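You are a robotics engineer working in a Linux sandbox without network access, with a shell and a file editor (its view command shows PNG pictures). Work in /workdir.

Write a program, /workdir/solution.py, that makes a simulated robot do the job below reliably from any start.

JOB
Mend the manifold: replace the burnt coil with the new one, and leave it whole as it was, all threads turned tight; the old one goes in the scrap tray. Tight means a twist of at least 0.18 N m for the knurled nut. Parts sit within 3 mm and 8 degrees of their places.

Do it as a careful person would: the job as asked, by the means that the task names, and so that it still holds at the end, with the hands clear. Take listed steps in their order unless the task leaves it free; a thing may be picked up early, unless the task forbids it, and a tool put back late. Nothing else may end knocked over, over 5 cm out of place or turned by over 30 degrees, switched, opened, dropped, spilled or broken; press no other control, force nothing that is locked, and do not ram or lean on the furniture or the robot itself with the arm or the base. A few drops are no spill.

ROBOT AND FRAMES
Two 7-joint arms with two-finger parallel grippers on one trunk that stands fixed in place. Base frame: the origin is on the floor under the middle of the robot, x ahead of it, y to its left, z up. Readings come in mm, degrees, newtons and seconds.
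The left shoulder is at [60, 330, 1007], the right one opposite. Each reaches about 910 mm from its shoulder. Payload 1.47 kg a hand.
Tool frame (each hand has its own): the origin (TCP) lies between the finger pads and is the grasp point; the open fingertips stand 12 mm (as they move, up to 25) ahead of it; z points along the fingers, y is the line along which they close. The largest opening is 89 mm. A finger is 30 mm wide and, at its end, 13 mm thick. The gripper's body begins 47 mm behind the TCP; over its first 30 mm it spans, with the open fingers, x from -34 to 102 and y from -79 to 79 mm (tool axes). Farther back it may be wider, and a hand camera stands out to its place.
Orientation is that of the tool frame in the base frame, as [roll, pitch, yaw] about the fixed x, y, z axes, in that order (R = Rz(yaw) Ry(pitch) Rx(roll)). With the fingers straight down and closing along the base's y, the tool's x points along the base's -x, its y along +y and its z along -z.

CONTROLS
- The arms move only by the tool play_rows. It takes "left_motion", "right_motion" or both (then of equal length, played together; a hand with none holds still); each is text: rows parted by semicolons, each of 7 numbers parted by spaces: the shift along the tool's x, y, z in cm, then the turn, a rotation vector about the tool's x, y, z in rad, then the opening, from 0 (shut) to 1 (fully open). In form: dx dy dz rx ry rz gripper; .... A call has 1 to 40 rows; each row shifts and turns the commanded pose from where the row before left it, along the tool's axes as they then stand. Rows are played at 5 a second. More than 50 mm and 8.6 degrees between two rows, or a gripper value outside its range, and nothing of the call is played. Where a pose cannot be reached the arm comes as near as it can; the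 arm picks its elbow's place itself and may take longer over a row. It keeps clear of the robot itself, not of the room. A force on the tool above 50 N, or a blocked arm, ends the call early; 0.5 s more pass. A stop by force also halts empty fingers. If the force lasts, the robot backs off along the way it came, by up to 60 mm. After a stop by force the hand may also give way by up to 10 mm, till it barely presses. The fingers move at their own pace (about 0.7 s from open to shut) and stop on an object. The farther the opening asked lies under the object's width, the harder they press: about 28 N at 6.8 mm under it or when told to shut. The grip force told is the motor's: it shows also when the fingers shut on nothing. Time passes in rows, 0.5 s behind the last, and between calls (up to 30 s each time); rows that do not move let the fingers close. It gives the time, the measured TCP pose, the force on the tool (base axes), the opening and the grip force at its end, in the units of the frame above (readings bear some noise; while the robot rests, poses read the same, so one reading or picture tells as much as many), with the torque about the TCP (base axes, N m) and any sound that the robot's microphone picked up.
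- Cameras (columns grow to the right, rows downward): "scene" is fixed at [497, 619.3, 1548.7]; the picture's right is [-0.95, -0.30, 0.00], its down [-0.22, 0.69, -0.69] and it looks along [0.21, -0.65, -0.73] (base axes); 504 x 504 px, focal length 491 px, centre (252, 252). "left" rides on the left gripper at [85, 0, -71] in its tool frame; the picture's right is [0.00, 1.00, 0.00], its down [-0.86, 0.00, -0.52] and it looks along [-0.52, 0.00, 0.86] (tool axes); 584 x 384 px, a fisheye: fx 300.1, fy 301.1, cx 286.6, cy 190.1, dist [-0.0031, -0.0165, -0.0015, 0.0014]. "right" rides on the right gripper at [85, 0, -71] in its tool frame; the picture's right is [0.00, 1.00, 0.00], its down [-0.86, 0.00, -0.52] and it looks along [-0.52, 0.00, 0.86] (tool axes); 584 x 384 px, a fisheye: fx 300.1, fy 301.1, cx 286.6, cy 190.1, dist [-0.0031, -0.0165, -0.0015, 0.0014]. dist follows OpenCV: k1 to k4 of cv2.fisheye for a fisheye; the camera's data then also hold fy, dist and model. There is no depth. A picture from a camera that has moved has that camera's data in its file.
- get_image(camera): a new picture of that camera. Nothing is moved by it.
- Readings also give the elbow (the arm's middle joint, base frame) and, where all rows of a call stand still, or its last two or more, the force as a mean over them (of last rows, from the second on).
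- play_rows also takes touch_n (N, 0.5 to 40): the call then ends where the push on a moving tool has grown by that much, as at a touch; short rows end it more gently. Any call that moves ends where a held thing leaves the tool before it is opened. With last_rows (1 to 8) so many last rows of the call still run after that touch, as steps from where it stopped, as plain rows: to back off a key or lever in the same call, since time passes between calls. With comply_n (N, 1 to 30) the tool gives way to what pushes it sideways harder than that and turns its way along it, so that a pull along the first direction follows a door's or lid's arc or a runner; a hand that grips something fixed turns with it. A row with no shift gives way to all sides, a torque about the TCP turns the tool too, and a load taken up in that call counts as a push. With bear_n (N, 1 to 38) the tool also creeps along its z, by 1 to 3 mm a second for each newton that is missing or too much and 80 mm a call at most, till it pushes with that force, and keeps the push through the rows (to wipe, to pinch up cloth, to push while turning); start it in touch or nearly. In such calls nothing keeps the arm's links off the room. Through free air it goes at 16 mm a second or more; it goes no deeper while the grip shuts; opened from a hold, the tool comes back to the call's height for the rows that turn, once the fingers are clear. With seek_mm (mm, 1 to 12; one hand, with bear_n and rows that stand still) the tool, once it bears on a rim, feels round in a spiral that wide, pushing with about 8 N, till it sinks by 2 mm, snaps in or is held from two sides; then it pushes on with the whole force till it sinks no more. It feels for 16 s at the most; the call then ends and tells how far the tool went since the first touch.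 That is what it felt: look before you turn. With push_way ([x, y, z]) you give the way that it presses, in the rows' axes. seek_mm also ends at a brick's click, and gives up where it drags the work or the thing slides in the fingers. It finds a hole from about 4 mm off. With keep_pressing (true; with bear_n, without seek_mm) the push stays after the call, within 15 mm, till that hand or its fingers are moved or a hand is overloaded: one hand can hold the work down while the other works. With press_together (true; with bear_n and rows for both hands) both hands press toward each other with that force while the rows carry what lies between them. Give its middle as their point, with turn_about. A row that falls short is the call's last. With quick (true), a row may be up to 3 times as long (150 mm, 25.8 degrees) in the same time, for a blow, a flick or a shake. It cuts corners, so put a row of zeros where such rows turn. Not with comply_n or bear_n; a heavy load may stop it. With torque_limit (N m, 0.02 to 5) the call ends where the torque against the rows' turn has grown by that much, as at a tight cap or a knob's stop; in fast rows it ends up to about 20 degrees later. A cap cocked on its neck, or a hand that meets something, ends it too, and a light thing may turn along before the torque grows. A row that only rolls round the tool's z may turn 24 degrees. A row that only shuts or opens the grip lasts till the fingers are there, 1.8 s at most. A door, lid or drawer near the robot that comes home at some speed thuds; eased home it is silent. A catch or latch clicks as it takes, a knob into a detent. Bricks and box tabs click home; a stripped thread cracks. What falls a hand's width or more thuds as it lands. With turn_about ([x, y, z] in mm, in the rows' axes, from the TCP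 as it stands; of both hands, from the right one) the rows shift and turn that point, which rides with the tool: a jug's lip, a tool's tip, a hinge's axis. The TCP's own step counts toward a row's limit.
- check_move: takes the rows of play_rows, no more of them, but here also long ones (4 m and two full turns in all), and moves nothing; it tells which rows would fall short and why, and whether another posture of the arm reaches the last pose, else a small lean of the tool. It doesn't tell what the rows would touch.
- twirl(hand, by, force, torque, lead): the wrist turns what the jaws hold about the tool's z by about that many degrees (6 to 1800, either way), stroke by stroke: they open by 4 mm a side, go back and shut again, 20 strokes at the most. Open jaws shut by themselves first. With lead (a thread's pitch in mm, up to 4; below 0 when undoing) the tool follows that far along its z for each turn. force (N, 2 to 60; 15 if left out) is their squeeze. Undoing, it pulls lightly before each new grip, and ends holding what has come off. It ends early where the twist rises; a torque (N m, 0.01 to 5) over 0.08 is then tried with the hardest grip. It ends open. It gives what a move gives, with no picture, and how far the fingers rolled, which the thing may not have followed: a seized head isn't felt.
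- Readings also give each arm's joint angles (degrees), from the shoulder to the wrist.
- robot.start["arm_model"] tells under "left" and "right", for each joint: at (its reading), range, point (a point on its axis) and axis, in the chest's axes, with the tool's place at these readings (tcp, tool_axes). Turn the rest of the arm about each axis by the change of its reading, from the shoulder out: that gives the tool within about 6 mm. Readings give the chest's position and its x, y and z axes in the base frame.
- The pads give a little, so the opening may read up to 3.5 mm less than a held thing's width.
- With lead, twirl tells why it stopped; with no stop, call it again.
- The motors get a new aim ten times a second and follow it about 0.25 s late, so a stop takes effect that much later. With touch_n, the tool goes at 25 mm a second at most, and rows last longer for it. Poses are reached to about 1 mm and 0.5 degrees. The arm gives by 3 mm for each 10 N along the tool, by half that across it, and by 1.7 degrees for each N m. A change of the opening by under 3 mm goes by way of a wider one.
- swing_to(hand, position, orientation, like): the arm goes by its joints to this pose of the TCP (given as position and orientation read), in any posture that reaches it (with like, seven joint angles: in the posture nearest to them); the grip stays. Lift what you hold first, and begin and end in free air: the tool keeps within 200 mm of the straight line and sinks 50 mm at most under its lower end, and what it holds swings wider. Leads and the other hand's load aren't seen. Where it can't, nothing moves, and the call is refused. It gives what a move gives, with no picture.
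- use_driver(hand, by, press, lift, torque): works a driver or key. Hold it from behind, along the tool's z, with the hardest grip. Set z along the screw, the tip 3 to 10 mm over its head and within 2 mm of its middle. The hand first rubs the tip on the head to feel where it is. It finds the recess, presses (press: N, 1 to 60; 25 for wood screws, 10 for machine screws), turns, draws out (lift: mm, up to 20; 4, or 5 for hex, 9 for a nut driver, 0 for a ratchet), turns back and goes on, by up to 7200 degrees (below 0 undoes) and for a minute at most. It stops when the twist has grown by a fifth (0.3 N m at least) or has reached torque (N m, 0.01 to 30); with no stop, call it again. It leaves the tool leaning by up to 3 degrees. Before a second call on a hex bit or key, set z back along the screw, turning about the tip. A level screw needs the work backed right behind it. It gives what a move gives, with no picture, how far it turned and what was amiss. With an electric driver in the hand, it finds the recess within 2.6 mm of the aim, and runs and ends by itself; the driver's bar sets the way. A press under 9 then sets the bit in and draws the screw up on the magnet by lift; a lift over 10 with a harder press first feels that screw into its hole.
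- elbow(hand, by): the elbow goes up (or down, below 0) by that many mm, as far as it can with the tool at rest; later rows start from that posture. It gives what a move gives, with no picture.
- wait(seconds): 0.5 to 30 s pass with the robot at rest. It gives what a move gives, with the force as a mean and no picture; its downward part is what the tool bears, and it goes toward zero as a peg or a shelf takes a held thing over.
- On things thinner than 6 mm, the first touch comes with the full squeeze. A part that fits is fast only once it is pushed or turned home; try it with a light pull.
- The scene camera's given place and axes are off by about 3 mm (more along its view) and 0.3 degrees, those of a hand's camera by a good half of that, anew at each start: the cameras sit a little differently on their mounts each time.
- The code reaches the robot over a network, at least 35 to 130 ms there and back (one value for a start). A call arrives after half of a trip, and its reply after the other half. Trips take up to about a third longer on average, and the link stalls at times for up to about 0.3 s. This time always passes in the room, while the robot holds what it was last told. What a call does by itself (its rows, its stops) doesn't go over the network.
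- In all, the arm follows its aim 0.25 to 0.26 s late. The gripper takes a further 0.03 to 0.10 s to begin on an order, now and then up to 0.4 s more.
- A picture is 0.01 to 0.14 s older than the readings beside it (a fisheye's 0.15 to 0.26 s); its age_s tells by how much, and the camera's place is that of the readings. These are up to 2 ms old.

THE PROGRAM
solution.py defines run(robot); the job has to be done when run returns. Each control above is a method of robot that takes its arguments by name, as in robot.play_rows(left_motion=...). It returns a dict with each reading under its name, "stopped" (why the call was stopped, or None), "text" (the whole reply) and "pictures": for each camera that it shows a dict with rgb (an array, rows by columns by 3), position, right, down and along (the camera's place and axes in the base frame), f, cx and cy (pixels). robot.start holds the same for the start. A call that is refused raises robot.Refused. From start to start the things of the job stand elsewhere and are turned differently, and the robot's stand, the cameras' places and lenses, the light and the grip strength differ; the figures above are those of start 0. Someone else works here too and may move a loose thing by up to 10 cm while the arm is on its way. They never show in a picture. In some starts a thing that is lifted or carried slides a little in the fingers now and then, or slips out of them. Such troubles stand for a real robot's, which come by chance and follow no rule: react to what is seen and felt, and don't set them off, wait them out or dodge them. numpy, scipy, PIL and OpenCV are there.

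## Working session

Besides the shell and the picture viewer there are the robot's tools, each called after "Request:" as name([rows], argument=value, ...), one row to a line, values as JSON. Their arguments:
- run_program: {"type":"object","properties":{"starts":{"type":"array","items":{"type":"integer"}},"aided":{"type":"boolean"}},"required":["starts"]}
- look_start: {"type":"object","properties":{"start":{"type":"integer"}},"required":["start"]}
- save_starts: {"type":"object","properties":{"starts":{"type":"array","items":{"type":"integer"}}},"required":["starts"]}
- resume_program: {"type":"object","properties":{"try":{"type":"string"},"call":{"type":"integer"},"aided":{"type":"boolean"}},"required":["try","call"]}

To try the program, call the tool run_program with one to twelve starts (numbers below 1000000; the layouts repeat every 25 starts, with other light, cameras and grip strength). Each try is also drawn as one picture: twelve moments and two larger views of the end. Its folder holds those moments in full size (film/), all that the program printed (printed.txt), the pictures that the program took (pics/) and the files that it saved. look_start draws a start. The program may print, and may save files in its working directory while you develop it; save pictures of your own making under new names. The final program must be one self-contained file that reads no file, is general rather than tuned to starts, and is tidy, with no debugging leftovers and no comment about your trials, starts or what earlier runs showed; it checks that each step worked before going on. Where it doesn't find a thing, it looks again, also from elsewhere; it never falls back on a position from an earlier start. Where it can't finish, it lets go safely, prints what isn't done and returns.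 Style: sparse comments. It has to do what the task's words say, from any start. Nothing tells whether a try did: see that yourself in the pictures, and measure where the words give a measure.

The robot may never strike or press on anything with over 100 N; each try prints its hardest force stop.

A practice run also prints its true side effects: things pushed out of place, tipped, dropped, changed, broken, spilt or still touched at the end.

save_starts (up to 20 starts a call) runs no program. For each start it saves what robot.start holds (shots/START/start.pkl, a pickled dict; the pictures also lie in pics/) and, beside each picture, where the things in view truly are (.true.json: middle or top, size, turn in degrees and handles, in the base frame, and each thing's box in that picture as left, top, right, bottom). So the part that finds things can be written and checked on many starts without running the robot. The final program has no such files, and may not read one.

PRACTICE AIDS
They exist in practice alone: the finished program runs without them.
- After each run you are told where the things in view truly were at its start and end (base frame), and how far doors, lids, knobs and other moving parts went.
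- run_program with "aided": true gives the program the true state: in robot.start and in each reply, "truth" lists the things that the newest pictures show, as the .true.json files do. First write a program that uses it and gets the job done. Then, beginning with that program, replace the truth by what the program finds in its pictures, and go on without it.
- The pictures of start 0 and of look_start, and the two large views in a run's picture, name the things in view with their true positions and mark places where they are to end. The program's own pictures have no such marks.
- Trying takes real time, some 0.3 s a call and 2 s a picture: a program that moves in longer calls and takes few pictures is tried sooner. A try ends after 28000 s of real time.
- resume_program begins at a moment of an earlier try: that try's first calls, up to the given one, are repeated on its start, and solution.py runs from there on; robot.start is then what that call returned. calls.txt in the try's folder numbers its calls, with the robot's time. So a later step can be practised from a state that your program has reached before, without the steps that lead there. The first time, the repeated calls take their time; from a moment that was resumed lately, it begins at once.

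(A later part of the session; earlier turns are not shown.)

```bash
cd /workdir && cat src/e_bench.py
```

```text
# The bench: where things are, and how to get at them

ON_TABLE = [15, 15, 0, 0, 0, 20]
IN_HAND = [8, 0.7, 8, 0.7, 8, 1.5]
HOVER = 70


class Bench:
    def __init__(self, robot):
        self.robot = robot
        readings = dict(robot.start)
        self.arms = [Arm(robot, name, readings) for name in ('left', 'right')]
        self.hood, self.nut, self.tray = make_hood(), make_nut(), make_tray()
        self.old, self.new = make_coil('burnt coil', 'brown'), make_coil('new coil', 'blue')
        self.things = [self.hood, self.nut, self.tray, self.old, self.new]
        self.manifold = self.mat = self.surface = self.room = None
        self.fixed = []

    @property
    def table(self):
        return self.manifold[2, 3]

    def other(self, arm):
        return self.arms[arm is self.arms[0]]

    def scene(self):
        return View(self.robot.get_image(camera='scene')['pictures']['scene'], np.zeros(6))

    def footprint(self, pose, half_length, half_width):
        local = apply(inv(pose), Ground.POINTS)
        return (np.abs(local[..., 0]) < half_length) & (np.abs(local[..., 1]) < half_width)

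    def map_table(self, views):
        """Marks the bare mat; whatever else lies on or behind it counts as tall."""
        seen = np.max([Ground.colour(view, 'mat', self.table)[0] for view in views], axis=0) > 0.5
        self.mat = Ground.blur(seen.astype(np.float32), 4) > 0.5
        known = self.mat | self.footprint(self.manifold, 130, 75)
        known |= Ground.distance(Ground.spots(views, 'red', self.table + 20, 55) > 0.3) < 15
        self.surface = Ground.distance(Ground.distance(known) > 30) > 30
        low = self.surface | (~np.maximum.accumulate(self.surface, 1) & self.surface.any(1)[:, None])
        self.room = Ground.distance(~low) - Ground.distance(low)

    def obstacles(self, ignored):
        boxes = [(self.manifold, np.array(low), np.array(high)) for low, high in self.fixed]
        for thing in self.things:
            if thing.pose is not None and thing.held is None and thing not in ignored:
                boxes += [(thing.pose, low, high) for low, high in thing.boxes]
        return boxes

    def clearance(self, points, ignored=()):
        height = points[:, 2] - self.table
        room = sample(self.room, Ground.cells(points)[None])[0] + 0.3 * np.maximum(height - 100, 0)
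        least = np.where(height < 300, room, 99).min()
        for pose, low, high in self.obstacles(ignored):
            local = apply(inv(pose), points)
            out = np.maximum(low - local, local - high)
            least = min(least, (norm(np.maximum(out, 0), axis=1) + np.minimum(out.max(1), 0)).min())
        return least

    @staticmethod
    def hand_points(opening, load=None):
        points = [block(low, high, 9 if high[0] < 50 else 25) for low, high in gripper_boxes(opening)]
        return np.vstack(points + ([apply(load.held, load.points)] if load else []))

    def travel(self, arm, goal):
        """Goes to the goal over whatever is between, no higher than it takes."""
        hand = self.hand_points(arm.opening, arm.load)
        options = []
        for height in np.arange(min(arm.aim[2, 3], goal[2, 3]), self.table + 400, 6):
            first, last = (raised(pose, max(height - pose[2, 3], 0)) for pose in (arm.aim, goal))
            if options and min(arm.spare(first), arm.spare(last)) < 2:
                break
            way = [first] + arm.way(first, last, 20)
            options.append((min(self.clearance(apply(pose, hand)) for pose in way), first, last))
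            if options[-1][0] > 18:
                break
        _, first, last = max(options, key=lambda option: option[0])
        poses = arm.way(first, last)
        if gap(arm.aim, first)[0] > 1:
            poses = arm.way(arm.aim, first, 25) + [first] + poses
        if gap(last, goal)[0] > 1:
            poses += [last] + arm.way(last, goal, 25)
        arm.follow(poses)

    def go_home(self, arm):
        if gap(arm.aim, arm.home)[0] > 30:
            self.travel(arm, arm.home)

    # Finding things

    def find(self, thing, views, around=None):
        """Looks for a thing that stands on the table; tells whether it was found."""
        colour, height, radius = thing.mark
        score = Ground.spots(views, colour, self.table + height, radius)
        score *= (Ground.distance(self.surface) < 10) & ~self.footprint(self.manifold, 100, 45)
        if around is not None:
            score *= norm(Ground.POINTS[..., :2] - around[:2, 3], axis=-1) < 170
        for _ in range(6):
            point, strength = Ground.peak(score)
            if strength < 0.12:
                break
            distance = norm(Ground.POINTS - point, axis=-1)
            score *= distance > 1.5 * radius
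            patch = Ground.POINTS[distance < 3 * radius] + (self.table + height) * UP
            inner = distance[distance < 3 * radius] < 1.8 * radius
            colours = [view.shows(colour, patch[None])[0][0] for view in views]
            view, seen = max(zip(views, colours), key=lambda item: (
                (item[1][inner].mean() - item[1][~inner].mean()) * item[0].magnification(patch[0])))
            point = np.average(patch, 0, seen * inner + 1e-6)
            guesses = [shift(*point[:2], self.table) @ turn(z=yaw) for yaw in range(0, 180, 10)]
            pose, share = best_fit(thing.parts, guesses, [view], thing.spread(ON_TABLE))
            if share * thing.parts[0].stands_out(pose, view) > 0.35:
                thing.pose = pose
                return True
        return False

    def sight(self, arm, thing):
        """Looks from where the hand is; tells how far the thing is from where it was thought."""
        view, before = arm.look(), thing.pose
        if tilt(before) < 1 and before[2, 3] < self.table + HOOD_SEAT + 1:
            pose, share = fit(thing.parts, before, [view], thing.spread(ON_TABLE))
            if share > 0.55:
                thing.pose = pose
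                return gap(before, pose)[0]
        if self.find(thing, [view], before):
            return gap(before, thing.pose)[0]
        return None

    def outlooks(self, arm, around):
        """Poses from which the hand's camera sees the table near that place."""
        for height in (240, 300):
            out = around[:3, 3] - arm.shoulder
            point = arm.shoulder + unit(out * [1, 1, 0]) * min(norm(out[:2]) - 40, 630)
            for twist in sorted((-100, 0, 100), key=lambda twist: twist * np.sign(arm.wrist or 1))[::-1]:
                yield downward((*point[:2], self.table + height), heading(out) + 180 + twist)

    def search(self, arm, thing):
        """Looks for a thing from one place after another."""
        last = self.manifold if thing.pose is None else thing.pose
        thing.pose = None
        views = [self.scene()]
        for around in (last, self.manifold @ shift(250), self.manifold @ shift(-250)):
            for pose in list(self.outlooks(arm, around))[:3]:
                self.travel(arm, pose)
                views.append(arm.look())
                if self.find(thing, views[-1:]) or self.find(thing, views):
                    return
        raise Trouble(f'the {thing.name} is nowhere to be seen')

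    def fit_load(self, arm, guess):
        """Fits the held thing in a new picture; its pose is in the tool frame."""
        thing, view = arm.load, arm.look()
        pad = arm.pose @ shift(z=14)
        guess, spread = arm.pose @ guess, thing.spread(IN_HAND)
        pose, share = fit(thing.parts, guess, [view], spread, (4, 3, 2), pivot=pad)
        if share < 0.7:
            slides = [pad @ shift(x, 0, z) @ turn(y=pitch) @ inv(pad) @ guess
                      for x in range(-12, 13, 4) for z in range(-12, 13, 4) for pitch in (-10, 0, 10)]
            slid, slid_share = best_fit(thing.parts, slides, [view], spread, pad)
            if slid_share > share + 0.05:
                pose, share = slid, slid_share
        return inv(arm.pose) @ (pose if share > 0.3 else guess), view

    def check_hold(self, arm):
        """Sees where the load sits in the fingers now; tells how far it has slid."""
        thing = arm.load
        fitted, view = self.fit_load(arm, thing.held @ inv(thing.bias))
        before, now = (apply(held, thing.points) for held in (thing.held, fitted @ thing.bias))
        if thing.round:
            # So small a thing's distance shows poorly: only a shift across the picture is trusted.
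            pixels = view.project(apply(arm.pose, [before.mean(0), now.mean(0)]))
            if norm(pixels[0] - pixels[1]) < 2 and norm(before.mean(0) - now.mean(0)) < 3.5:
                return 0
        thing.held = fitted @ thing.bias
        return norm(now - before, axis=1).max()

    # Picking up and putting down

    def best(self, arm, options, opening, ignored=(), rise=HOVER):
        """Of (tool pose, cost, ...) options, the cheapest one in reach and with room for the hand."""
        hand = self.hand_points(opening)
        rated = []
        for option in options:
            tool, cost = option[:2]
            if arm.reaches(tool, rise):
                room = self.clearance(apply(tool, hand), ignored)
                cost += 0.02 * abs(arm.twist(tool) - arm.wrist) + 0.02 * abs(arm.twist(tool))
                rated += [(cost - 2 * min(room, 18), option)] * bool(room > 2)
        return min(rated, key=lambda item: item[0], default=(0, None))[1]

    def plan_grasp(self, arm, thing, leans):
        options = []
        for yaw, width, cost in thing.grips:
            for lean in leans:
                tool = thing.pose @ downward((0, 0, thing.contact), yaw, lean) @ shift(z=-14)
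                if thing is self.hood:
                    tool = tool @ shift(5)      # both ends of its rim then show in the picture
                tips = apply(tool, [(x, 0, fingertip(width)) for x in (-15, 15)])
                tool = raised(tool, max(thing.pose[2, 3] + 1.5 - tips[:, 2].min(), 0))
                options.append((tool, cost + 0.4 * abs(lean), width))
        return self.best(arm, options, 50, [thing])

    def grasp(self, arm, thing, tool, width):
        """Comes down on the thing from above and takes hold."""
        arm.move(raised(tool, 32))
        if arm.probe(-32) and arm.pose[2, 3] > tool[2, 3] + 2.5:
            raise Trouble(f'the fingers met something on the way to the {thing.name}')
        if thing.pose[2, 3] < self.table + 1:
            moved = self.sight(arm, thing)
            if moved is None or moved > 4:
                raise Trouble(f'the {thing.name} is no longer between the fingers')
        if abs(arm.shut() - width) > 4:
            raise Trouble(f'the fingers missed the {thing.name}')
        thing.held = inv(arm.pose) @ thing.pose
        thing.held[1, 3] = 0
        arm.load = thing
        fitted, _ = self.fit_load(arm, thing.held)
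        thing.bias = inv(fitted) @ thing.held

    def pick(self, arm, thing, leans):
        arm.open(50)
        for _ in range(5):
            plan = self.plan_grasp(arm, thing, leans)
            if plan is None:
                raise Trouble(f'the {thing.name} cannot be got at')
            self.travel(arm, raised(plan[0], HOVER))
            moved = self.sight(arm, thing)
            if moved is None:
                self.search(arm, thing)
                continue
            plan = self.plan_grasp(arm, thing, leans)
            if plan and max(gap(arm.aim, raised(plan[0], HOVER))) < 15:
                return self.grasp(arm, thing, plan[0], plan[2])
        raise Trouble(f'the {thing.name} was not found at rest')

    def fetch(self, arm, thing):
        """Takes a thing in that hand; one that lies awkwardly is first brought nearer."""
        if thing.pose is None:
            self.search(arm, thing)
        any_lean = range(0, 41, 5)
        leans = [0] if thing.square else any_lean
        if not self.plan_grasp(arm, thing, leans):
            helper = arm if self.plan_grasp(arm, thing, any_lean) else self.other(arm)
            self.go_home(self.other(helper))
            self.pick(helper, thing, any_lean)
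            self.park(helper, arm)
        self.go_home(self.other(arm))
        self.pick(arm, thing, leans)

    def lowered(self, tool, thing, floor):
        """That tool pose, raised or sunk so that the held thing rests on the floor."""
        return raised(tool, floor - apply(tool @ thing.held, thing.points)[:, 2].min())

    def release(self, arm, rise=HOVER):
        thing = arm.load
        pose = arm.pose @ thing.held
        floor = apply(pose, thing.points)[:, 2].min()
        thing.pose, thing.held = shift(*pose[:2, 3], floor) @ turn(z=heading(pose[:3, 0])), None
        arm.open(arm.opening + 16)
        arm.rise(rise)

    def set_down(self, arm, tool, floor):
        """Lowers the load from over that tool pose until it stands, and lets go."""
        thing = arm.load
        self.travel(arm, raised(self.lowered(tool, thing, floor), 22))
        touched = arm.probe(-40)
        self.check_hold(arm)
        if not touched or abs(self.lowered(arm.pose, thing, floor)[2, 3] - arm.pose[2, 3]) > 8:
            raise Trouble(f'the {thing.name} did not come to stand')
        self.release(arm)
        thing.pose[2, 3] = floor

    def park(self, arm, taker=None):
        """Puts the load on a free part of the mat, where the taker's hand can get it back."""
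        thing, taker = arm.load, taker or arm
        busy = self.footprint(self.manifold, 125, 70)
        for other in self.things:
            if other is not thing and other.pose is not None:
                busy |= norm(Ground.POINTS[..., :2] - other.pose[:2, 3], axis=-1) < other.radius
        edge, others = Ground.distance(~self.surface) - thing.radius, Ground.distance(busy) - thing.radius
        wanted = 100 if thing is self.hood else 70
        score = np.minimum(np.minimum(edge + wanted - 50, self.room - thing.radius), others)
        score = np.where((edge > 10) & (others > 20), np.minimum(score, wanted), -999)
        score = score - 0.15 * norm(Ground.POINTS[..., :2] - arm.aim[:2, 3], axis=-1)
        for hand in (arm, taker):
            score[norm(Ground.POINTS[..., :2] - hand.shoulder[:2], axis=-1) > 670] = -999
        for _ in range(20):
            point, value = Ground.peak(score)
            if value < -900:
                break
            score[norm(Ground.POINTS - point, axis=-1) < 25] = -999
            yaw = heading((arm.aim @ thing.held)[:3, 0])
            options = [(shift(*point[:2], self.table) @ turn(z=yaw + by) @ inv(thing.held), 0.1 * abs(by))
                       for by in range(-180, 180, 15)]
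            plan = self.best(arm, options, 50)
            if plan:
                return self.set_down(arm, plan[0], self.table)
        raise Trouble(f'there is no room for the {thing.name}')
```

```bash
cd /workdir && cat src/f_job.py; cat dev/debug.py dev/build
```

```text
# The job

WRIST_LIMIT = 148
TIGHT = 0.22


class Job(Bench):
    def __init__(self, robot):
        super().__init__(robot)
        self.arm = self.stem = None

    def place(self, height):
        return self.manifold @ shift(self.stem * STEM_PITCH, 0, height)

    def views_round(self, point, height):
        """Pictures from over the point, with the hand turned three ways."""
        views = []
        middle = heading(self.manifold[:3, 1])
        poses = [downward((*point[:2], self.table + height), middle + by) for by in range(0, 360, 90)]
        poses = sorted((pose for pose in poses if abs(self.arm.twist(pose)) < 135), key=self.arm.twist)
        for pose in poses[::-1] if self.arm.wrist > 0 else poses:
            self.arm.move(pose) if self.room is None else self.travel(self.arm, pose)
            views.append(self.arm.look())
        return views

    def first_views(self):
        """The pictures of the start and then, for as long as is asked, others."""
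        pictures = self.robot.start['pictures']
        views = [View(pictures['scene'], np.zeros(6))]
        views += [View(pictures[arm.name], arm.mount, arm.opening) for arm in self.arms]
        yield views
        for y in (400, 200):
            for arm in self.arms:
                arm.move(downward((420, y * arm.side, 1120), 60 * arm.side))
                views.append(arm.look())
            yield views + [self.scene()]

    def survey(self):
        for views in self.first_views():
            self.manifold, score = spot_manifold(views, range(680, 801, 20))
            if score < 0.35:
                continue
            self.arm = self.arms[bool(self.manifold[1, 3] < 0)]
            helper = self.other(self.arm)
            helper.move(helper.home)
            point = self.manifold[:3, 3] - 40 * unit((self.manifold[:3, 3] - self.arm.shoulder) * [1, 1, 0])
            near = self.views_round(point, 250)
            guess, _ = spot_manifold(near, self.table + np.arange(-30, 31, 10))
            self.manifold, share = fit(manifold_model(hood=True), guess, near,
                                       [20, 20, 20, 0, 0, 5], calibrate=True)
            if share > 0.35:
                break
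        else:
            raise Trouble('the manifold was not found')
        self.fixed = [((-122, -70, 0), (122, 70, 28)), ((-92, -32, 0), (92, 32, SEAT))]
        self.fixed += [((k * STEM_PITCH - 13, -17, 0), (k * STEM_PITCH + 13, 17, STEM_TIP + 1))
                       for k in (-1, 0, 1)]
        self.hood.pose = raised(self.manifold, HOOD_SEAT)
        views = views + near + [helper.look(), self.scene()]
        self.map_table(views)
        for thing in (self.tray, self.new):
            self.find(thing, views)

    def feel_height(self):
        """Touches the hood's roof, which tells how high the camera truly sits."""
        arm = self.arm
        arm.open(44)
        plan = self.plan_grasp(arm, self.hood, [0])
        if plan is None:
            raise Trouble('the hood cannot be got at')
        self.travel(arm, raised(plan[0], 30))
        touched = arm.probe(-42)
        error = arm.pose[2, 3] - fingertip(arm.opening) - (self.table + HOOD_SEAT + HOOD_ROOF)
        if not touched or abs(error) > 8:
            raise Trouble('the hood is not where it was seen')
        arm.mount[:3] -= error * HAND_CAMERA[2, :3]
        self.manifold = raised(self.manifold, error)
        for thing in self.things:
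            if thing.pose is not None:
                thing.pose = raised(thing.pose, error)

    def lift_hood(self):
        if not self.on_table(self.hood):
            self.fetch(self.arm, self.hood)
            self.arm.rise(STEM_TIP - HOOD_SEAT + 6, 12)
            self.check_hold(self.arm)
            self.park(self.arm)

    def on_table(self, thing):
        """Whether the thing stands on the table; one that fell is looked for first."""
        if thing.pose is None:
            self.search(self.arm, thing)
        return thing.pose[2, 3] < self.table + TRAY_FLOOR + 1

    def inspect(self):
        """Measures the open manifold from close by and tells the burnt coil by its colour."""
        views = self.views_round(self.manifold[:3, 3], STEM_TIP + 55)
        blue = []
        for stem in (-1, 0, 1):
            body = apply(self.manifold, block((-10, -14, 4), (10, 14, 24), 5) + (stem * STEM_PITCH, 0, SEAT))
            blue.append(np.mean([view.shows('blue', body[None])[0] for view in views]))
        self.stem = int(np.argmin(blue)) - 1
        pose, share = fit(manifold_model(empty=[self.stem]), self.manifold, views,
                          [3, 3, 0, 0, 0, 1], (5, 3, 2, 2), calibrate=True)
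        if share < 0.45 or min(blue) > 0.6 * sorted(blue)[1]:
            raise Trouble('the burnt coil cannot be told from the others')
        self.manifold = pose
        self.old.pose, self.nut.pose = self.place(SEAT), self.place(SEAT + COIL_HEIGHT)

    def over_nut(self, rise=0.0):
        """Where the hand grips the nut on its stem, turned as it is now."""
        point = self.place(SEAT + COIL_HEIGHT + 1.5 + fingertip(26) + rise)[:3, 3]
        return downward(point, heading(self.arm.aim[:3, 1]) - 90)

    def regrip_nut(self, wrist, rise):
        """Opens, turns the wrist to that angle and grips the nut again."""
        arm = self.arm
        arm.open(37)
        arm.roll(wrist - arm.wrist)
        arm.move(self.over_nut(rise))
        if abs(arm.shut() - 25.5) > 2.5:
            raise Trouble('the fingers missed the nut')

    def reach_nut(self, rise):
        arm = self.arm
        arm.open(37)
        self.travel(arm, self.over_nut(rise + 25))
        if arm.probe(-25) and arm.pose[2, 3] > self.over_nut(rise + 2.5)[2, 3]:
            raise Trouble('the fingers met something on the way to the nut')

    def undo_nut(self):
        arm, nut = self.arm, self.nut
        if self.on_table(nut):
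            return
        rise = nut.pose[2, 3] - self.place(SEAT + COIL_HEIGHT)[2, 3]
        self.reach_nut(rise)
        for _ in range(16):
            self.regrip_nut(-WRIST_LIMIT, rise)
            gain = 2 * WRIST_LIMIT * THREAD_PITCH / 360
            arm.roll(2 * WRIST_LIMIT, gain)
            rise += gain
            nut.pose = self.place(SEAT + COIL_HEIGHT + rise)
            nut.held = inv(arm.pose) @ nut.pose
            if not arm.probe(4, force=4):
                arm.load, nut.bias = nut, np.eye(4)
                arm.rise(18, 10)
                self.check_hold(arm)
                return self.park(arm)
            nut.held = None
        raise Trouble('the nut does not come off')

    def pull_coil(self):
        arm, old = self.arm, self.old
        arm.open(42)
        tool = min((old.pose @ downward((0, 0, old.contact + 14), yaw) for yaw in (90, 270)),
                   key=lambda pose: abs(arm.twist(pose)))
        self.travel(arm, raised(tool, 40))
        self.grasp(arm, old, tool, 26)
        arm.rise(STEM_TIP - SEAT + 12, 10)
        self.check_hold(arm)

    def plan_drop(self, arm, held, most_lean):
        options = []
        for x, y in [(0, 0), (-20, 0), (20, 0), (0, -12), (0, 12)]:
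            point = apply(self.tray.pose, (x, y, TRAY_FLOOR))
            for yaw in heading(self.tray.pose[:3, 0]) + np.arange(0, 360, 15):
                for by in range(0, most_lean + 1, 5):
                    pose = shift(*point) @ turn(z=yaw) @ turn(y=by) @ self.squared(held)
                    options.append((pose, 0.4 * by + 0.3 * np.hypot(x, y)))
        return self.best(arm, options, 42, rise=90)

    @staticmethod
    def squared(held):
        """The tool's pose over an upright thing at the origin, closing along y."""
        tool = inv(held)
        return turn(z=90 - heading(tool[:3, 1])) @ tool

    def in_tray(self):
        local = apply(inv(self.tray.pose), self.old.pose[:3, 3])
        return abs(local[0]) < 50 and abs(local[1]) < 35

    def scrap_coil(self):
        arm, old = self.arm, self.old
        if self.tray.pose is None:
            self.search(arm, self.tray)
        if self.on_table(old):
            nearest = min(self.arms, key=lambda hand: norm(self.tray.pose[:3, 3] - hand.shoulder))
            arm = nearest if self.plan_grasp(nearest, old, [0, 10, 20]) else self.other(nearest)
            self.fetch(arm, old)
        else:
            self.pull_coil()
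        for _ in range(5):
            plan = self.plan_drop(arm, old.held, 15)
            if plan is None:
                self.park(arm, self.other(arm))
                arm = self.other(arm)
                self.fetch(arm, old)
                continue
            self.travel(arm, raised(plan[0], 90))
            moved = self.sight(arm, self.tray)
            if moved is None:
                self.search(arm, self.tray)
            elif moved < 6:
                self.set_down(arm, plan[0], self.table + TRAY_FLOOR)
                if self.sight(arm, self.tray) is None or not self.in_tray():
                    raise Trouble('the burnt coil is not in the tray')
                return
        raise Trouble('the tray cannot be got at')

    def present(self, thing, seats, height):
        """Holds the thing level over one of its seats, allowing for how it sits in the fingers."""
        arm = self.arm
        seat = min(seats, key=lambda seat: abs(arm.twist(seat @ inv(thing.held))))
        self.travel(arm, raised(seat, height) @ inv(thing.held))
        for _ in range(4):
            slid = self.check_hold(arm)
            arm.move(raised(seat, height) @ inv(thing.held), 10)
            if slid < 2.5:
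                break
        return seat

    def standing(self, thing, seat):
        """How high the held thing is over its seat."""
        self.check_hold(self.arm)
        return (self.arm.pose @ thing.held)[2, 3] - seat[2, 3]

    def insert(self, thing, seat, height):
        """Lowers the held thing on to its seat, feeling about where it catches."""
        arm = self.arm
        for _ in range(4):
            seat = self.present(thing, [seat, seat @ turn(z=180)], height)
            arm.probe(-height - 8, force=4)
            if self.standing(thing, seat) > 2:
                arm.play([arm.aim] * 2, bear_n=8, seek_mm=5, push_way=list(-arm.aim[2, :3]))
                arm.probe(-height, force=4)
            left = self.standing(thing, seat)
            if left < 2:
                self.release(arm, 45)
                return
            arm.rise(height - left, 10)
        raise Trouble(f'the {thing.name} does not go home')

    def check_seated(self, thing, seat):
        pose, share = fit(thing.parts, seat, [self.arm.look()], thing.spread([0.5, 0.5, 3, 0, 0, 5]))
        thing.pose = pose
        if share < 0.4 or gap(pose, seat)[0] > 2.5 or gap(pose, seat)[1] > 5:
            raise Trouble(f'the {thing.name} does not sit right')
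        thing.pose = seat

    def fit_coil(self):
        self.fetch(self.arm, self.new)
        self.insert(self.new, self.place(SEAT), STEM_TIP - SEAT + 14)
        self.check_seated(self.new, self.place(SEAT))

    def start_nut(self):
        """Sets the nut on the stem and turns it until a light pull shows that the thread holds."""
        arm, nut = self.arm, self.nut
        self.fetch(arm, nut)
        self.travel(arm, self.over_nut(30))
        for _ in range(3):
            arm.roll(WRIST_LIMIT - arm.wrist)
            seat = shift(*self.place(STEM_TIP)[:3, 3]) @ turn(z=heading((arm.aim @ nut.held)[:3, 0]))
            self.present(nut, [seat], 14)
            arm.probe(-26)
            if self.standing(nut, seat) > -2:
                arm.play([arm.aim] * 2, bear_n=6, seek_mm=4, push_way=list(-arm.aim[2, :3]))
            start = inv(seat) @ arm.aim
            angles = np.linspace(0, -WRIST_LIMIT - arm.wrist, 40)[1:]
            arm.play([seat @ turn(z=angle) @ start for angle in angles], bear_n=3)
            height = (arm.pose @ nut.held)[2, 3] - self.table
            if arm.probe(4, force=4):
                nut.pose, nut.held = self.place(height), None
                return arm.open(37)
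            arm.rise(14, 10)
        raise Trouble('the nut does not take the thread')

    def snug(self, zero):
        """Turns on in small steps while the nut resists; returns the most twist that it bore."""
        arm = self.arm
        twists, most = [], 0
        while len(twists) < 14 and most < TIGHT + 0.05 and arm.wrist > -WRIST_LIMIT - 15:
            arm.roll(-4)
            twists.append(arm.read('ft_torque')[2] - zero)
            most = max(most, sum(twists[-3:]) / 3)
            if len(twists) == 4 and most < 0.06:
                break
        return most

    def tighten_nut(self):
        arm, nut = self.arm, self.nut
        seat = self.place(SEAT + COIL_HEIGHT)
        rise = max(nut.pose[2, 3] - seat[2, 3], 0)
        if gap(arm.aim, self.over_nut(rise))[0] > 15:
            self.reach_nut(rise)
        zero = arm.torque(4)
        for _ in range(16):
            self.regrip_nut(WRIST_LIMIT, rise)
            gain = min(2 * WRIST_LIMIT * THREAD_PITCH / 360, rise)
            met = arm.roll(-2 * WRIST_LIMIT, -gain, 23 if rise > 2 else 15, torque_limit=0.15)
            rise -= gain
            nut.pose = raised(seat, rise)
            if (met or arm.read('ft_torque')[2] - zero > 0.1) and self.snug(zero) > TIGHT:
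                arm.open(40)
                arm.rise(30)
                return self.check_seated(nut, seat)
        raise Trouble('the nut does not get tight')

    def close_hood(self):
        seat = raised(self.manifold, HOOD_SEAT)
        self.fetch(self.arm, self.hood)
        self.insert(self.hood, seat, STEM_TIP - HOOD_SEAT + 9)
        self.check_seated(self.hood, seat)

    def make_safe(self):
        """Empties both hands and lifts them clear."""
        for arm in self.arms:
            if arm.load:
                try:
                    self.park(arm)
                except Trouble:
                    arm.probe(-150)
                    self.release(arm)
            if self.room is not None and arm.aim[2, 3] < self.table + 170:
                arm.open(max(arm.opening + 10, 40))
                arm.rise(self.table + 170 - arm.aim[2, 3])

    def attempt(self, step):
        for tries_left in range(2, -1, -1):
            try:
                return step()
            except Trouble:
                if not tries_left:
                    raise
                self.make_safe()

    def run(self):
        steps = [
            ('find the manifold', self.survey),
            ('measure its height', self.feel_height),
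            ('take the hood off', self.lift_hood),
            ('tell the burnt coil', self.inspect),
            ('undo the nut', self.undo_nut),
            ('put the burnt coil in the tray', self.scrap_coil),
            ('fit the new coil', self.fit_coil),
            ('start the nut', self.start_nut),
            ('tighten the nut', self.tighten_nut),
            ('put the hood back', self.close_hood),
        ]
        try:
            while steps:
                self.attempt(steps[0][1])
                steps.pop(0)
            print('The manifold is mended.')
        except (Trouble, self.robot.Refused) as why:
            print(f'Stopped: {why}. Not done: ' + '; '.join(name for name, _ in steps) + '.')
        try:
            self.make_safe()
            if self.room is not None:
                for arm in self.arms:
                    self.go_home(arm)
        except (Trouble, self.robot.Refused) as why:
            print(f'The hands may not be clear: {why}.')


def run(robot):
    Job(robot).run()


# ---- development wrapper ----
import json as _json, pickle as _pickle, os as _os, time as _time, functools as _ft, traceback as _tb, glob as _glob
np.set_printoptions(precision=2, suppress=True, linewidth=200)
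_S = {'n': 0, 't': 0, 'truth': None, 'pic': '', 'depth': 0}
def _p(p): return 'None' if p is None else '(%.1f %.1f %.1f y%.1f t%.1f)' % (*p[:3, 3], heading(p[:3, 0]), tilt(p))
def _f(v):
    if isinstance(v, np.ndarray) and v.shape == (4, 4): return _p(v)
    if isinstance(v, (Thing, Arm)): return v.name
    if isinstance(v, (float, np.floating)): return '%.2f' % v
    if isinstance(v, tuple): return '(' + ' '.join(map(_f, v)) + ')'
    if isinstance(v, (list, range, View)): return '.'
    return str(v)[:60]
def _log(*a):
    _S['log'].write('%4d %6.1f ' % (_S['n'], _S['t']) + '  ' * _S['depth'] + ' '.join(map(str, a)) + '\n'); _S['log'].flush()
class _Robot:
    def __init__(s, robot, old, upto):
        s.robot, s.old, s.upto, s.Refused = robot, old, upto, robot.Refused
        s.start = old[0][2] if old else robot.start
        s.out = open('replies.pkl', 'wb'); s.save('start', {}, s.start)
    def save(s, name, kw, r):
        r = dict(r); r['pictures'] = {c: {**p, 'rgb': cv2.imencode('.png', np.asarray(p['rgb']))[1]} for c, p in r.get('pictures', {}).items()}
        _pickle.dump((name, kw, r), s.out); s.out.flush()
    def __getattr__(s, name):
        def call(**kw):
            _S['n'] += 1
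            if _S['n'] <= s.upto:
                n, k, r = s.old[_S['n']]
                if n != name: raise RuntimeError('replay diverged at %d: %s vs %s' % (_S['n'], n, name))
            else: r = getattr(s.robot, name)(**kw)
            s.save(name, kw, r)
            _S['t'] = r.get('time', _S['t'])
            if name == 'get_image':
                _S['truth'] = r.get('truth')
                _log('IMG', kw['camera'])
            elif name != 'check_move':
                h = 'right' if 'right_motion' in kw else 'left'
                ex = [l for l in r['text'].split('\n') if not l.startswith(('right_', 'chest', 'left_', 'time', 'left joints', 'stopped', 'stops so'))]
                rows = kw.get(h + '_motion', '')
                _log('>', h[0], rows.count(';') + 1, {k: v for k, v in kw.items() if 'motion' not in k and k != 'push_way'} or '', r[h + '_position'], 'j7', r[h + '_joint angles'][6], 'F', r.get(h + '_mean force', r[h + '_ft_force']), 'tz', r[h + '_ft_torque'][2], 'w', r[h + '_gripper_width'], r[h + '_grasp_force'],
                     (r['stopped'] or '').split('; the commanded')[0].replace('the force on the tool changed by as much as was asked', 'TOUCH')[:200], ex or '')
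            return r
        return call
def _load(f):
    out = []
    with open(f, 'rb') as h:
        while True:
            try: n, k, r = _pickle.load(h)
            except EOFError: return out
            for p in r['pictures'].values(): p['rgb'] = cv2.imdecode(p['rgb'], -1)
            out.append((n, k, r))
_TN = {'nut': 'knurled nut', 'hood': 'clear hood', 'tray': 'scrap tray'}
def _cmp(thing, pose):
    if not _S['truth'] or pose is None: return ''
    c = apply(pose, (thing.points.max(0) + thing.points.min(0)) / 2)
    ts = [t for t in _S['truth'] if t['name'] == _TN.get(thing.name, thing.name) and 'centre' in t]
    if not ts: return 'not in truth'
    t = min(ts, key=lambda t: norm(c - t['centre']))
    return 'ERR %s yaw %.1f tilt %.1f/%s' % (c - t['centre'], wrap(heading(pose[:3, 0]) - t['yaw'], 180) if thing.name != 'nut' else 0, tilt(pose), t['tilt'])
def _wrapm(cls, name):
    f = getattr(cls, name)
    @_ft.wraps(f)
    def g(self, *a, **k):
        _log(name, *map(_f, a)); _S['depth'] += 1
        try: r = f(self, *a, **k)
        except Trouble as e:
            if not hasattr(e, 'told'): e.told = 1; _log('TROUBLE', e); print('%d %.0fs TROUBLE %s' % (_S['n'], _S['t'], str(e)[:90]))
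            raise
        finally: _S['depth'] -= 1
        ex = ''
        if name == 'check_hold' and a[0].load:
            t = a[0].load; ex = '%s held %s %s' % (t.name, _p(turn(y=180) @ t.held), _cmp(t, a[0].pose @ t.held))
        if name in ('sight', 'find', 'check_seated', 'search'):
            t = [x for x in a if isinstance(x, Thing)][0]; ex = '%s %s %s' % (t.name, _p(t.pose), _cmp(t, t.pose))
        if name in ('survey', 'feel_height', 'inspect'): ex = 'M %s mount %s' % (_p(self.manifold), self.arm.mount)
        if r is not None or ex: _log('=', name, _f(r), ex)
        return r
    setattr(cls, name, g)
for _c in (Bench, Job):
    for _n, _v in list(vars(_c).items()):
        if callable(_v) and not isinstance(_v, staticmethod) and _n not in ('__init__', 'other', 'scene', 'footprint', 'obstacles', 'clearance', 'best', 'lowered', 'place', 'over_nut', 'attempt', 'run', 'first_views', 'outlooks', 'on_table', 'fit_load', 'seat', 'resting', 'grasps') and not _n.startswith('_'): _wrapm(_c, _n)
_fit = fit
def fit(parts, pose, views, *a, **k):
    r = _fit(parts, pose, views, *a, **k); _log('fit', _p(r[0]), '%.2f' % r[1]); return r
def run(robot, resume=RESUME):
    _S['log'] = open('log.txt', 'w')
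    old = _load('/workdir/runs/%s/replies.pkl' % resume[0]) if resume else []
    _S['job'] = job = Job(_Robot(robot, old, resume[1] if resume else 0))
    job.run()
    print('calls %d time %.0f cpu %.0f' % (_S['n'], _S['t'], _time.process_time()))
#!/bin/bash
# build [final | TRY CALL]
cd /workdir
if [ "$1" = final ]; then cat src/*.py > solution.py
else R=None; [ -n "$1" ] && R="('$1', $2)"; (cat src/*.py; echo "RESUME = $R"; cat dev/debug.py) > solution.py; fi
python3 -m py_compile solution.py && rm -rf __pycache__ && wc -l solution.py
```

```bash
cd /workdir && cat src/b_vision.py; cat dev/lg; cat dev/vis.py; cat dev/ed.py
```

```text
# Pictures

def ramp(values, low, high):
    return np.clip((values - low) / (high - low), 0, 1).astype(np.float32)


def sample(image, pixels):
    flat = pixels.reshape(-1, pixels.shape[-2], 2).astype(np.float32)
    return cv2.remap(image, flat, None, cv2.INTER_LINEAR).reshape(pixels.shape[:-1])


class View:
    """A picture with its camera's model. `mount` is that camera's shared mounting error."""

    def __init__(self, picture, mount, opening=None):
        u, _, vt = np.linalg.svd(np.array([picture[k] for k in ('right', 'down', 'along')]).T)
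        self.given = shift(*picture['position'])
        self.given[:3, :3] = u @ vt
        self.mount = mount
        self.focal = np.array([picture['f'], picture.get('fy', picture['f'])])
        self.centre = np.array([picture['cx'], picture['cy']])
        self.lens = picture['dist'] if picture.get('model') == 'fisheye' else None
        self.read_colours(np.asarray(picture['rgb'], np.float32))
        self.opening, self.fingers = opening, np.zeros_like(self.usable)
        if opening is not None:
            self.mask_gripper()

    def read_colours(self, rgb):
        """Balances the picture on the green mat, then makes edge and colour class maps."""
        rgb = cv2.GaussianBlur(rgb, (0, 0), 0.7) + 4
        r, g, b = cv2.split(rgb)
        rows, columns = np.indices(g.shape)
        corner = np.hypot(columns - self.centre[0], rows - self.centre[1]) > g.shape[1] / 2
        self.usable = 1 - (corner & (cv2.erode(g, np.ones((7, 7))) < 10)).astype(np.float32)
        self.usable[[0, 1, -2, -1]] = self.usable[:, [0, 1, -2, -1]] = 0
        green = (g > 1.08 * r) & (g > 1.03 * b) & (g > 50)
        mat = np.median(rgb[green], axis=0) if green.sum() > 2000 else np.array([125, 150, 130])
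        r, g, b = cv2.split((rgb / mat * [0.77, 1, 0.86]).astype(np.float32))
        value = np.maximum(np.maximum(r, g), b)
        warm, cold = np.log(r / g), np.log(b / g)
        self.edges = {
            'blue': (b - (r + g) / 2) / (value + 0.5),
            'brass': ((r + g) / 2 - b) / (value + 0.5),
            'red': (r - g) / (value + 0.5),
            'dark': -0.5 * np.log(value + 0.4),
            'pale': (r + b) - 1.5 * g,
        }
        self.edges['brown'] = self.edges['red']
        self.classes = {
            'blue': ramp(cold, 0.1, 0.3) * ramp(warm, 0.1, 0) * ramp(warm + cold, -0.6, -0.4),
            'brass': ramp(cold, -0.3, -0.42) * ramp(warm, 0.4, 0.3) * ramp(warm, -0.15, -0.05),
            'red': ramp(warm, 0.35, 0.55) * ramp(cold, -0.35, -0.2),
            'dark': ramp(value, 0.45, 0.35) * ramp(np.abs(cold), 0.3, 0.2),
            'brown': ramp(warm, -0.02, 0.1) * ramp(cold, 0.05, -0.05) * ramp(value, 0.65, 0.5),
            'mat': ramp(np.hypot(warm + 0.26, cold + 0.15), 0.17, 0.11) * ramp(value, 0.3, 0.4),
        }

    def mask_gripper(self):
        tool = self.given @ inv(HAND_CAMERA)
        for low, high in gripper_boxes(self.opening)[2:]:
            points = self.project(apply(tool, block(low, high, 12)))
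            cv2.fillConvexPoly(self.fingers, cv2.convexHull(points.astype(np.int32)), 1)
        self.usable[-22:] = 0

    def sees(self, points, pixels):
        """Whether the pixels show these points; the fingers hide nothing that is between them."""
        seen = sample(self.usable, pixels)
        if self.opening is not None:
            aside = np.abs(apply(HAND_CAMERA @ inv(self.given), points)[..., 1]) > self.opening / 2 + 3
            seen = seen * (1 - aside * sample(self.fingers, pixels))
        return seen

    @property
    def pose(self):
        return self.given @ nudge(self.mount)

    def project(self, points, pose=None):
        local = apply(inv(self.pose if pose is None else pose), points)
        if self.lens is None:
            return local[..., :2] / np.maximum(local[..., 2:], 1) * self.focal + self.centre
        radius = np.maximum(norm(local[..., :2], axis=-1, keepdims=True), 1e-9)
        angle = np.minimum(np.arctan2(radius, local[..., 2:]), 1.5)
        bent = angle * np.polyval([*self.lens[::-1], 1], angle ** 2)
        return local[..., :2] / radius * bent * self.focal + self.centre

    def magnification(self, point):
        return self.focal[0] / norm(self.given[:3, 3] - point)

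    def shows(self, colour, points):
        """How far the points have that colour, and whether they are in the picture."""
        pixels = self.project(points)
        seen = self.sees(points, pixels)
        return sample(self.classes[colour], pixels) * seen, seen


class Solid:
    """The outline of a convex body."""

    def __init__(self, colour, *faces, spacing=2.5):
        self.colour, self.sign, self.spacing = colour, 1, spacing
        self.corners = np.vstack(faces)
        hull = ConvexHull(self.corners)
        self.planes = hull.equations
        self.links = np.array([(face, other, *np.delete(hull.simplices[face], k))
                               for face, others in enumerate(hull.neighbors)
                               for k, other in enumerate(others) if face < other])

    def outline(self, eye):
        front = self.planes[:, :3] @ eye + self.planes[:, 3] > 0
        rim = self.links[front[self.links[:, 0]] != front[self.links[:, 1]]]
        points, tangents = along(self.corners[rim[:, 2]], self.corners[rim[:, 3]], self.spacing)
        return points, tangents, points - self.corners.mean(0)

    def stands_out(self, pose, view):
        """The share of the outline that has the body's colour within it and not around it."""
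        points, _, outward = self.outline(apply(inv(pose), view.pose[:3, 3]))
        within, around = view.shows(self.colour, apply(pose, [points - 0.2 * outward,
                                                              points + 0.6 * outward]))[0]
        return np.mean(within * (1 - around))


class Ring:
    """A line on a top face; sign 1 has the colour inside it, -1 outside."""

    def __init__(self, colour, corners, sign):
        self.colour, self.sign = colour, sign
        self.points, self.tangents = along(corners, np.roll(corners, -1, 0), 2.5)

    def outline(self, eye):
        seen = slice(None) if unit(eye - self.points[0])[2] > 0.25 else slice(0)
        return self.points[seen], self.tangents[seen], np.cross(self.tangents[seen], UP)


class Frame:
    """Both sides of a thin bar that runs round a loop."""

    def __init__(self, colour, corners, radius):
        self.colour, self.sign, self.radius = colour, 1, radius
        self.points, self.tangents = along(corners, np.roll(corners, -1, 0), 5)

    def outline(self, eye):
        out = unit(np.cross(self.tangents, self.points - eye))
        out = np.vstack([out, -out])
        return np.tile(self.points, (2, 1)) + self.radius * out, np.tile(self.tangents, (2, 1)), out


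def match_edges(part, pose, view, search):
    """Pairs the part's outline with the picture's edges within `search` pixels across it."""
    points, tangents, outward = part.outline(apply(inv(pose), view.pose[:3, 3]))
    if not len(points):
        return None
    pixels, ahead, outer = view.project(apply(
        pose, [points, points + 0.1 * tangents, points + 0.1 * unit(outward)]))
    normals = unit((ahead - pixels) @ [[0, 1], [-1, 0]])
    normals *= np.sign(np.sum(normals * (outer - pixels), 1, keepdims=True))
    steps = np.arange(-search - 1.5, search + 1.6, 0.5)
    lines = pixels[:, None] + steps[:, None] * normals[:, None]
    profile = part.sign * sample(view.edges[part.colour], lines)
    usable = view.sees(apply(pose, points)[:, None], lines) > 0.9
    fall = (profile[:, :-4] - profile[:, 4:]) * (usable[:, :-4] & usable[:, 4:])
    steps, inner = steps[3:-3], fall[:, 1:-1]
    peaks = inner * (inner >= fall[:, :-2]) * (inner > fall[:, 2:])
    best = np.argmax(np.sqrt(np.clip(peaks, 0, 0.3)) * np.exp(-0.5 * (steps / search) ** 2), 1)
    before, top, after = (fall[np.arange(len(fall)), best + k] for k in range(3))
    offset = steps[best] + 0.25 * (after - before) / np.maximum(2 * top - before - after, 1e-6)
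    strength = ramp(peaks[np.arange(len(fall)), best], 0.03, 0.1)
    keep = usable[:, usable.shape[1] // 2]
    offset = np.where(strength > 0, offset, 0)
    target = np.sum(normals * pixels, 1) + offset
    return points[keep], normals[keep], target[keep], strength[keep], offset[keep]


def fit(parts, pose, views, spread, searches=(10, 6, 4, 3, 2), calibrate=False, pivot=None):
    """Fits a model to the pictures' edges; returns its pose and the share of edges found.

    `spread` tells how far each of the six coordinates about `pivot` may be off (0 is fixed).
    With `calibrate` the camera's mounting error is fitted too.
    """
    spread = np.array(spread, float)
    pivot = shift(*pose[:3, 3]) if pivot is None else pivot
    free, local = np.flatnonzero(spread), inv(pivot) @ pose
    mount = views[0].mount
    values = np.r_[np.zeros(len(free)), mount / MOUNT_SPREAD if calibrate else []]

    def posed(values):
        six = np.zeros(6)
        six[free] = values[:len(free)] * spread[free]
        return pivot @ nudge(six) @ local

    def matches(search):
        found = []
        for view in views:
            pairs = [match_edges(part, posed(values), view, search) for part in parts]
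            found.append((view, *map(np.concatenate, zip(*filter(None, pairs)))))
        return found

    def errors(values, found, scale):
        if calibrate:
            mount[:] = values[len(free):] * MOUNT_SPREAD
        pose, terms = posed(values), [values]
        for view, points, normals, target, strength, _ in found:
            miss = (np.sum(normals * view.project(apply(pose, points)), 1) - target) / scale
            terms.append(strength * miss / np.sqrt(1 + miss ** 2))
        return np.concatenate(terms)

    for search in searches:
        arguments = matches(search), search / 3
        values = least_squares(errors, values, args=arguments, method='lm', ftol=1e-3).x
        errors(values, *arguments)
    hits = np.concatenate([strength * (np.abs(offset) < 1.3) for *_, strength, offset in matches(2)])
    return posed(values), hits.sum() / max(len(hits), 20)


class Ground:
    """A grid over the space that the arms reach, for maps seen from above."""
    CELL = 4.0
    XS, YS = np.arange(300, 1100, CELL), np.arange(-800, 800, CELL)
    POINTS = np.stack(np.meshgrid(XS, YS, [0.0]), -1)[:, :, 0]

    @classmethod
    def colour(cls, view, colour, height):
        return view.shows(colour, cls.POINTS + height * UP)

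    @classmethod
    def blur(cls, image, radius):
        return cv2.GaussianBlur(image, (0, 0), radius / cls.CELL)

    @classmethod
    def cells(cls, points):
        return (points[..., :2] - cls.POINTS[0, 0, :2]) / cls.CELL

    @classmethod
    def distance(cls, mask):
        """How far each cell is from the nearest one of the mask."""
        return cls.CELL * cv2.distanceTransform((~mask).astype(np.uint8), cv2.DIST_L2, 5)

    @classmethod
    def spots(cls, views, colour, height, radius):
        """How much each cell looks like a lone patch of that colour and size."""
        total, seen = 0, 0.3
        for view in views:
            image, usable = cls.colour(view, colour, height)
            total = total + np.maximum(cls.blur(image, 0.5 * radius) - cls.blur(image, 2 * radius), 0)
            seen = seen + usable
        return total / seen

    @classmethod
    def peak(cls, score):
        where = np.unravel_index(np.argmax(score), score.shape)
        return cls.POINTS[where], score[where]


def spot_manifold(views, tables):
    """Searches for a black handle over a row of brass nuts and blue coils."""
    found = []
    yaws = np.arange(-180, 0, 3)
    steps = np.array([turn(z=yaw)[:3, 0] for yaw in yaws])
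    for table in tables:
        handle = Ground.spots(views, 'dark', table + HOOD_SEAT + 100, 14)
        nuts = Ground.spots(views, 'brass', table + SEAT + COIL_HEIGHT + 9, 12)
        coils = Ground.spots(views, 'blue', table + SEAT + COIL_HEIGHT / 2, 18)
        stems = np.sqrt(nuts * coils) + 0.3 * (nuts + coils)
        points = Ground.POINTS.reshape(-1, 1, 3)[np.argsort(handle, axis=None)[-3000:]]
        a, b, c = (sample(stems, Ground.cells(points + k * STEM_PITCH * steps)) for k in (-1, 0, 1))
        bar = sum(sample(handle, Ground.cells(points + d * steps)) for d in (-20, 0, 20)) / 3
        score = np.cbrt(bar * (a * b + b * c + a * c))
        i, k = np.unravel_index(np.argmax(score), score.shape)
        found.append((shift(*points[i, 0, :2], table) @ turn(z=yaws[k]), score[i, k]))
    return max(found, key=lambda item: item[1])


def best_fit(parts, guesses, views, spread, pivot=None):
    """Fits the most promising of many first guesses."""
    def promise(pose):
        pairs = filter(None, [match_edges(part, pose, view, 5) for part in parts for view in views])
        hits = np.concatenate([strength * np.exp(-(offset / 4) ** 2) for *_, strength, offset in pairs])
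        return hits.sum() / max(len(hits), 20)

    leading = sorted(guesses, key=promise)[-3:]
    return max((fit(parts, pose, views, spread, pivot=pivot) for pose in leading), key=lambda f: f[1])
#!/bin/bash
# lg RUN FROM TO [all]
f=$(ls -d /workdir/runs/$1*|tail -1)/log.txt
awk -v a=${2:-0} -v b=${3:-99999} '$1>=a && $1<=b' $f | if [ -n "$4" ]; then grep -v -e IMG -e ' travel ' -e 'plan_grasp' -e 'check_hold [lr]' -e 'go_home'; else grep -e '= sight' -e '= find' -e '= check' -e TROUBLE -e '= survey' -e '= feel' -e '= inspect' -e '^ *[0-9]* *[0-9.]* [a-z]' ; fi | sed -e 's/stopped in row \([0-9]*\) ([a-z]* hand): /@\1 /' -e 's/  */ /g' -e "s/'//g" -e 's/, /,/g' -e 's/\["*[a-z]* joints allow.*//' | cut -c1-${W:-170}
import json,glob,numpy as np,cv2
from PIL import Image
for _f in ['a_head','b_vision','c_models','d_arm','e_bench','f_job']: exec(open(f'/workdir/src/{_f}.py').read())
from cam import load,tile
np.set_printoptions(precision=2,suppress=True,linewidth=200)
def view(f,mount=None,opening=None):
    p=load(f); v=View(p,np.zeros(6) if mount is None else mount,opening); v.rgb=p['rgb']; return v
def draw(v,parts,pose,zoom=3,pad=20,crop=True):
    im=v.rgb.copy(); im[v.usable<.5]=im[v.usable<.5]//2+np.array([40,0,40],np.uint8)
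    im=cv2.resize(im,None,fx=zoom,fy=zoom,interpolation=cv2.INTER_CUBIC); al=[]
    for part in parts:
        m=match_edges(part,pose,v,2)
        if not m or not len(m[0]): continue
        uv=v.project(apply(pose,m[0])); al.append(uv)
        for u,s,o in zip(uv,m[3],m[4]):
            cv2.circle(im,tuple(((u+.5)*zoom-.5).round().astype(int)),1,(0,255,0) if s>.5 and abs(o)<1.3 else (255,0,0),-1)
    if crop and al:
        al=np.vstack(al); a=np.maximum((al.min(0)-pad)*zoom,0).astype(int); b=((al.max(0)+pad)*zoom).astype(int)
        im=im[a[1]:b[1],a[0]:b[0]]
    return im
def show(p): return '%7.1f %7.1f %6.1f yaw %6.1f tilt %4.1f'%(*p[:3,3],heading(p[:3,0]),tilt(p))

import pickle,time
class R0: start=pickle.load(open('/workdir/shots/0/start.pkl','rb'))
shares=[]; _bf=best_fit
def best_fit(*a,**k):
    r=_bf(*a,**k); shares.append(round(float(r[1]),2)); return r
_so=Solid.stands_out
def _so2(*a):
    r=_so(*a); shares[-1]='%.2f*%.2f'%(shares[-1],r) if shares and not isinstance(shares[-1],str) else r; return r
Solid.stands_out=_so2
def replies(run):
    out=[]
    with open(glob.glob(f'/workdir/runs/{run}*')[-1]+'/replies.pkl','rb') as h:
        while True:
            try: out.append(pickle.load(h))
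            except EOFError: return out
def at(rs,n,mount=None):
    """view, tool pose, truth at call n"""
    name,kw,r=rs[n]; c=kw['camera']; p=dict(r['pictures'][c]); p['rgb']=cv2.imdecode(p['rgb'],-1)
    q=next(x[2] for x in rs[n::-1] if 'left_position' in x[2])
    v=View(p,np.zeros(6) if mount is None else np.array(mount,float),None if c=='scene' else q[c+'_gripper_width']); v.rgb=p['rgb']
    tool=None
    if c!='scene':
        tool=shift(*q[c+'_position']); tool[:3,:3]=Rotation.from_euler('xyz',q[c+'_orientation'],degrees=True).as_matrix()
    return v,tool,[t for t in r.get('truth',[]) if 'centre' in t]
def true(ts,name,near):
    return min((t for t in ts if t['name']==name),key=lambda t:norm(np.array(t['centre'])-near))
def crop(v,c,r=60,z=3):
    u=v.project(np.array(c,float)).round().astype(int); im=cv2.copyMakeBorder(v.rgb,r,r,r,r,0)[u[1]:u[1]+2*r,u[0]:u[0]+2*r]
    return cv2.resize(im,None,fx=z,fy=z,interpolation=cv2.INTER_CUBIC)
def sub(f,*pairs):
    s=open('/workdir/src/'+f).read()
    for a,b in zip(pairs[::2],pairs[1::2]):
        assert s.count(a)==1,(f,a,s.count(a))
        s=s.replace(a,b)
    open('/workdir/src/'+f,'w').write(s)
def between(f,a,b,new):
    s=open('/workdir/src/'+f).read(); i=s.index(a); j=s.index(b,i) if b else len(s)
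    open('/workdir/src/'+f,'w').write(s[:i]+new+s[j:])
```

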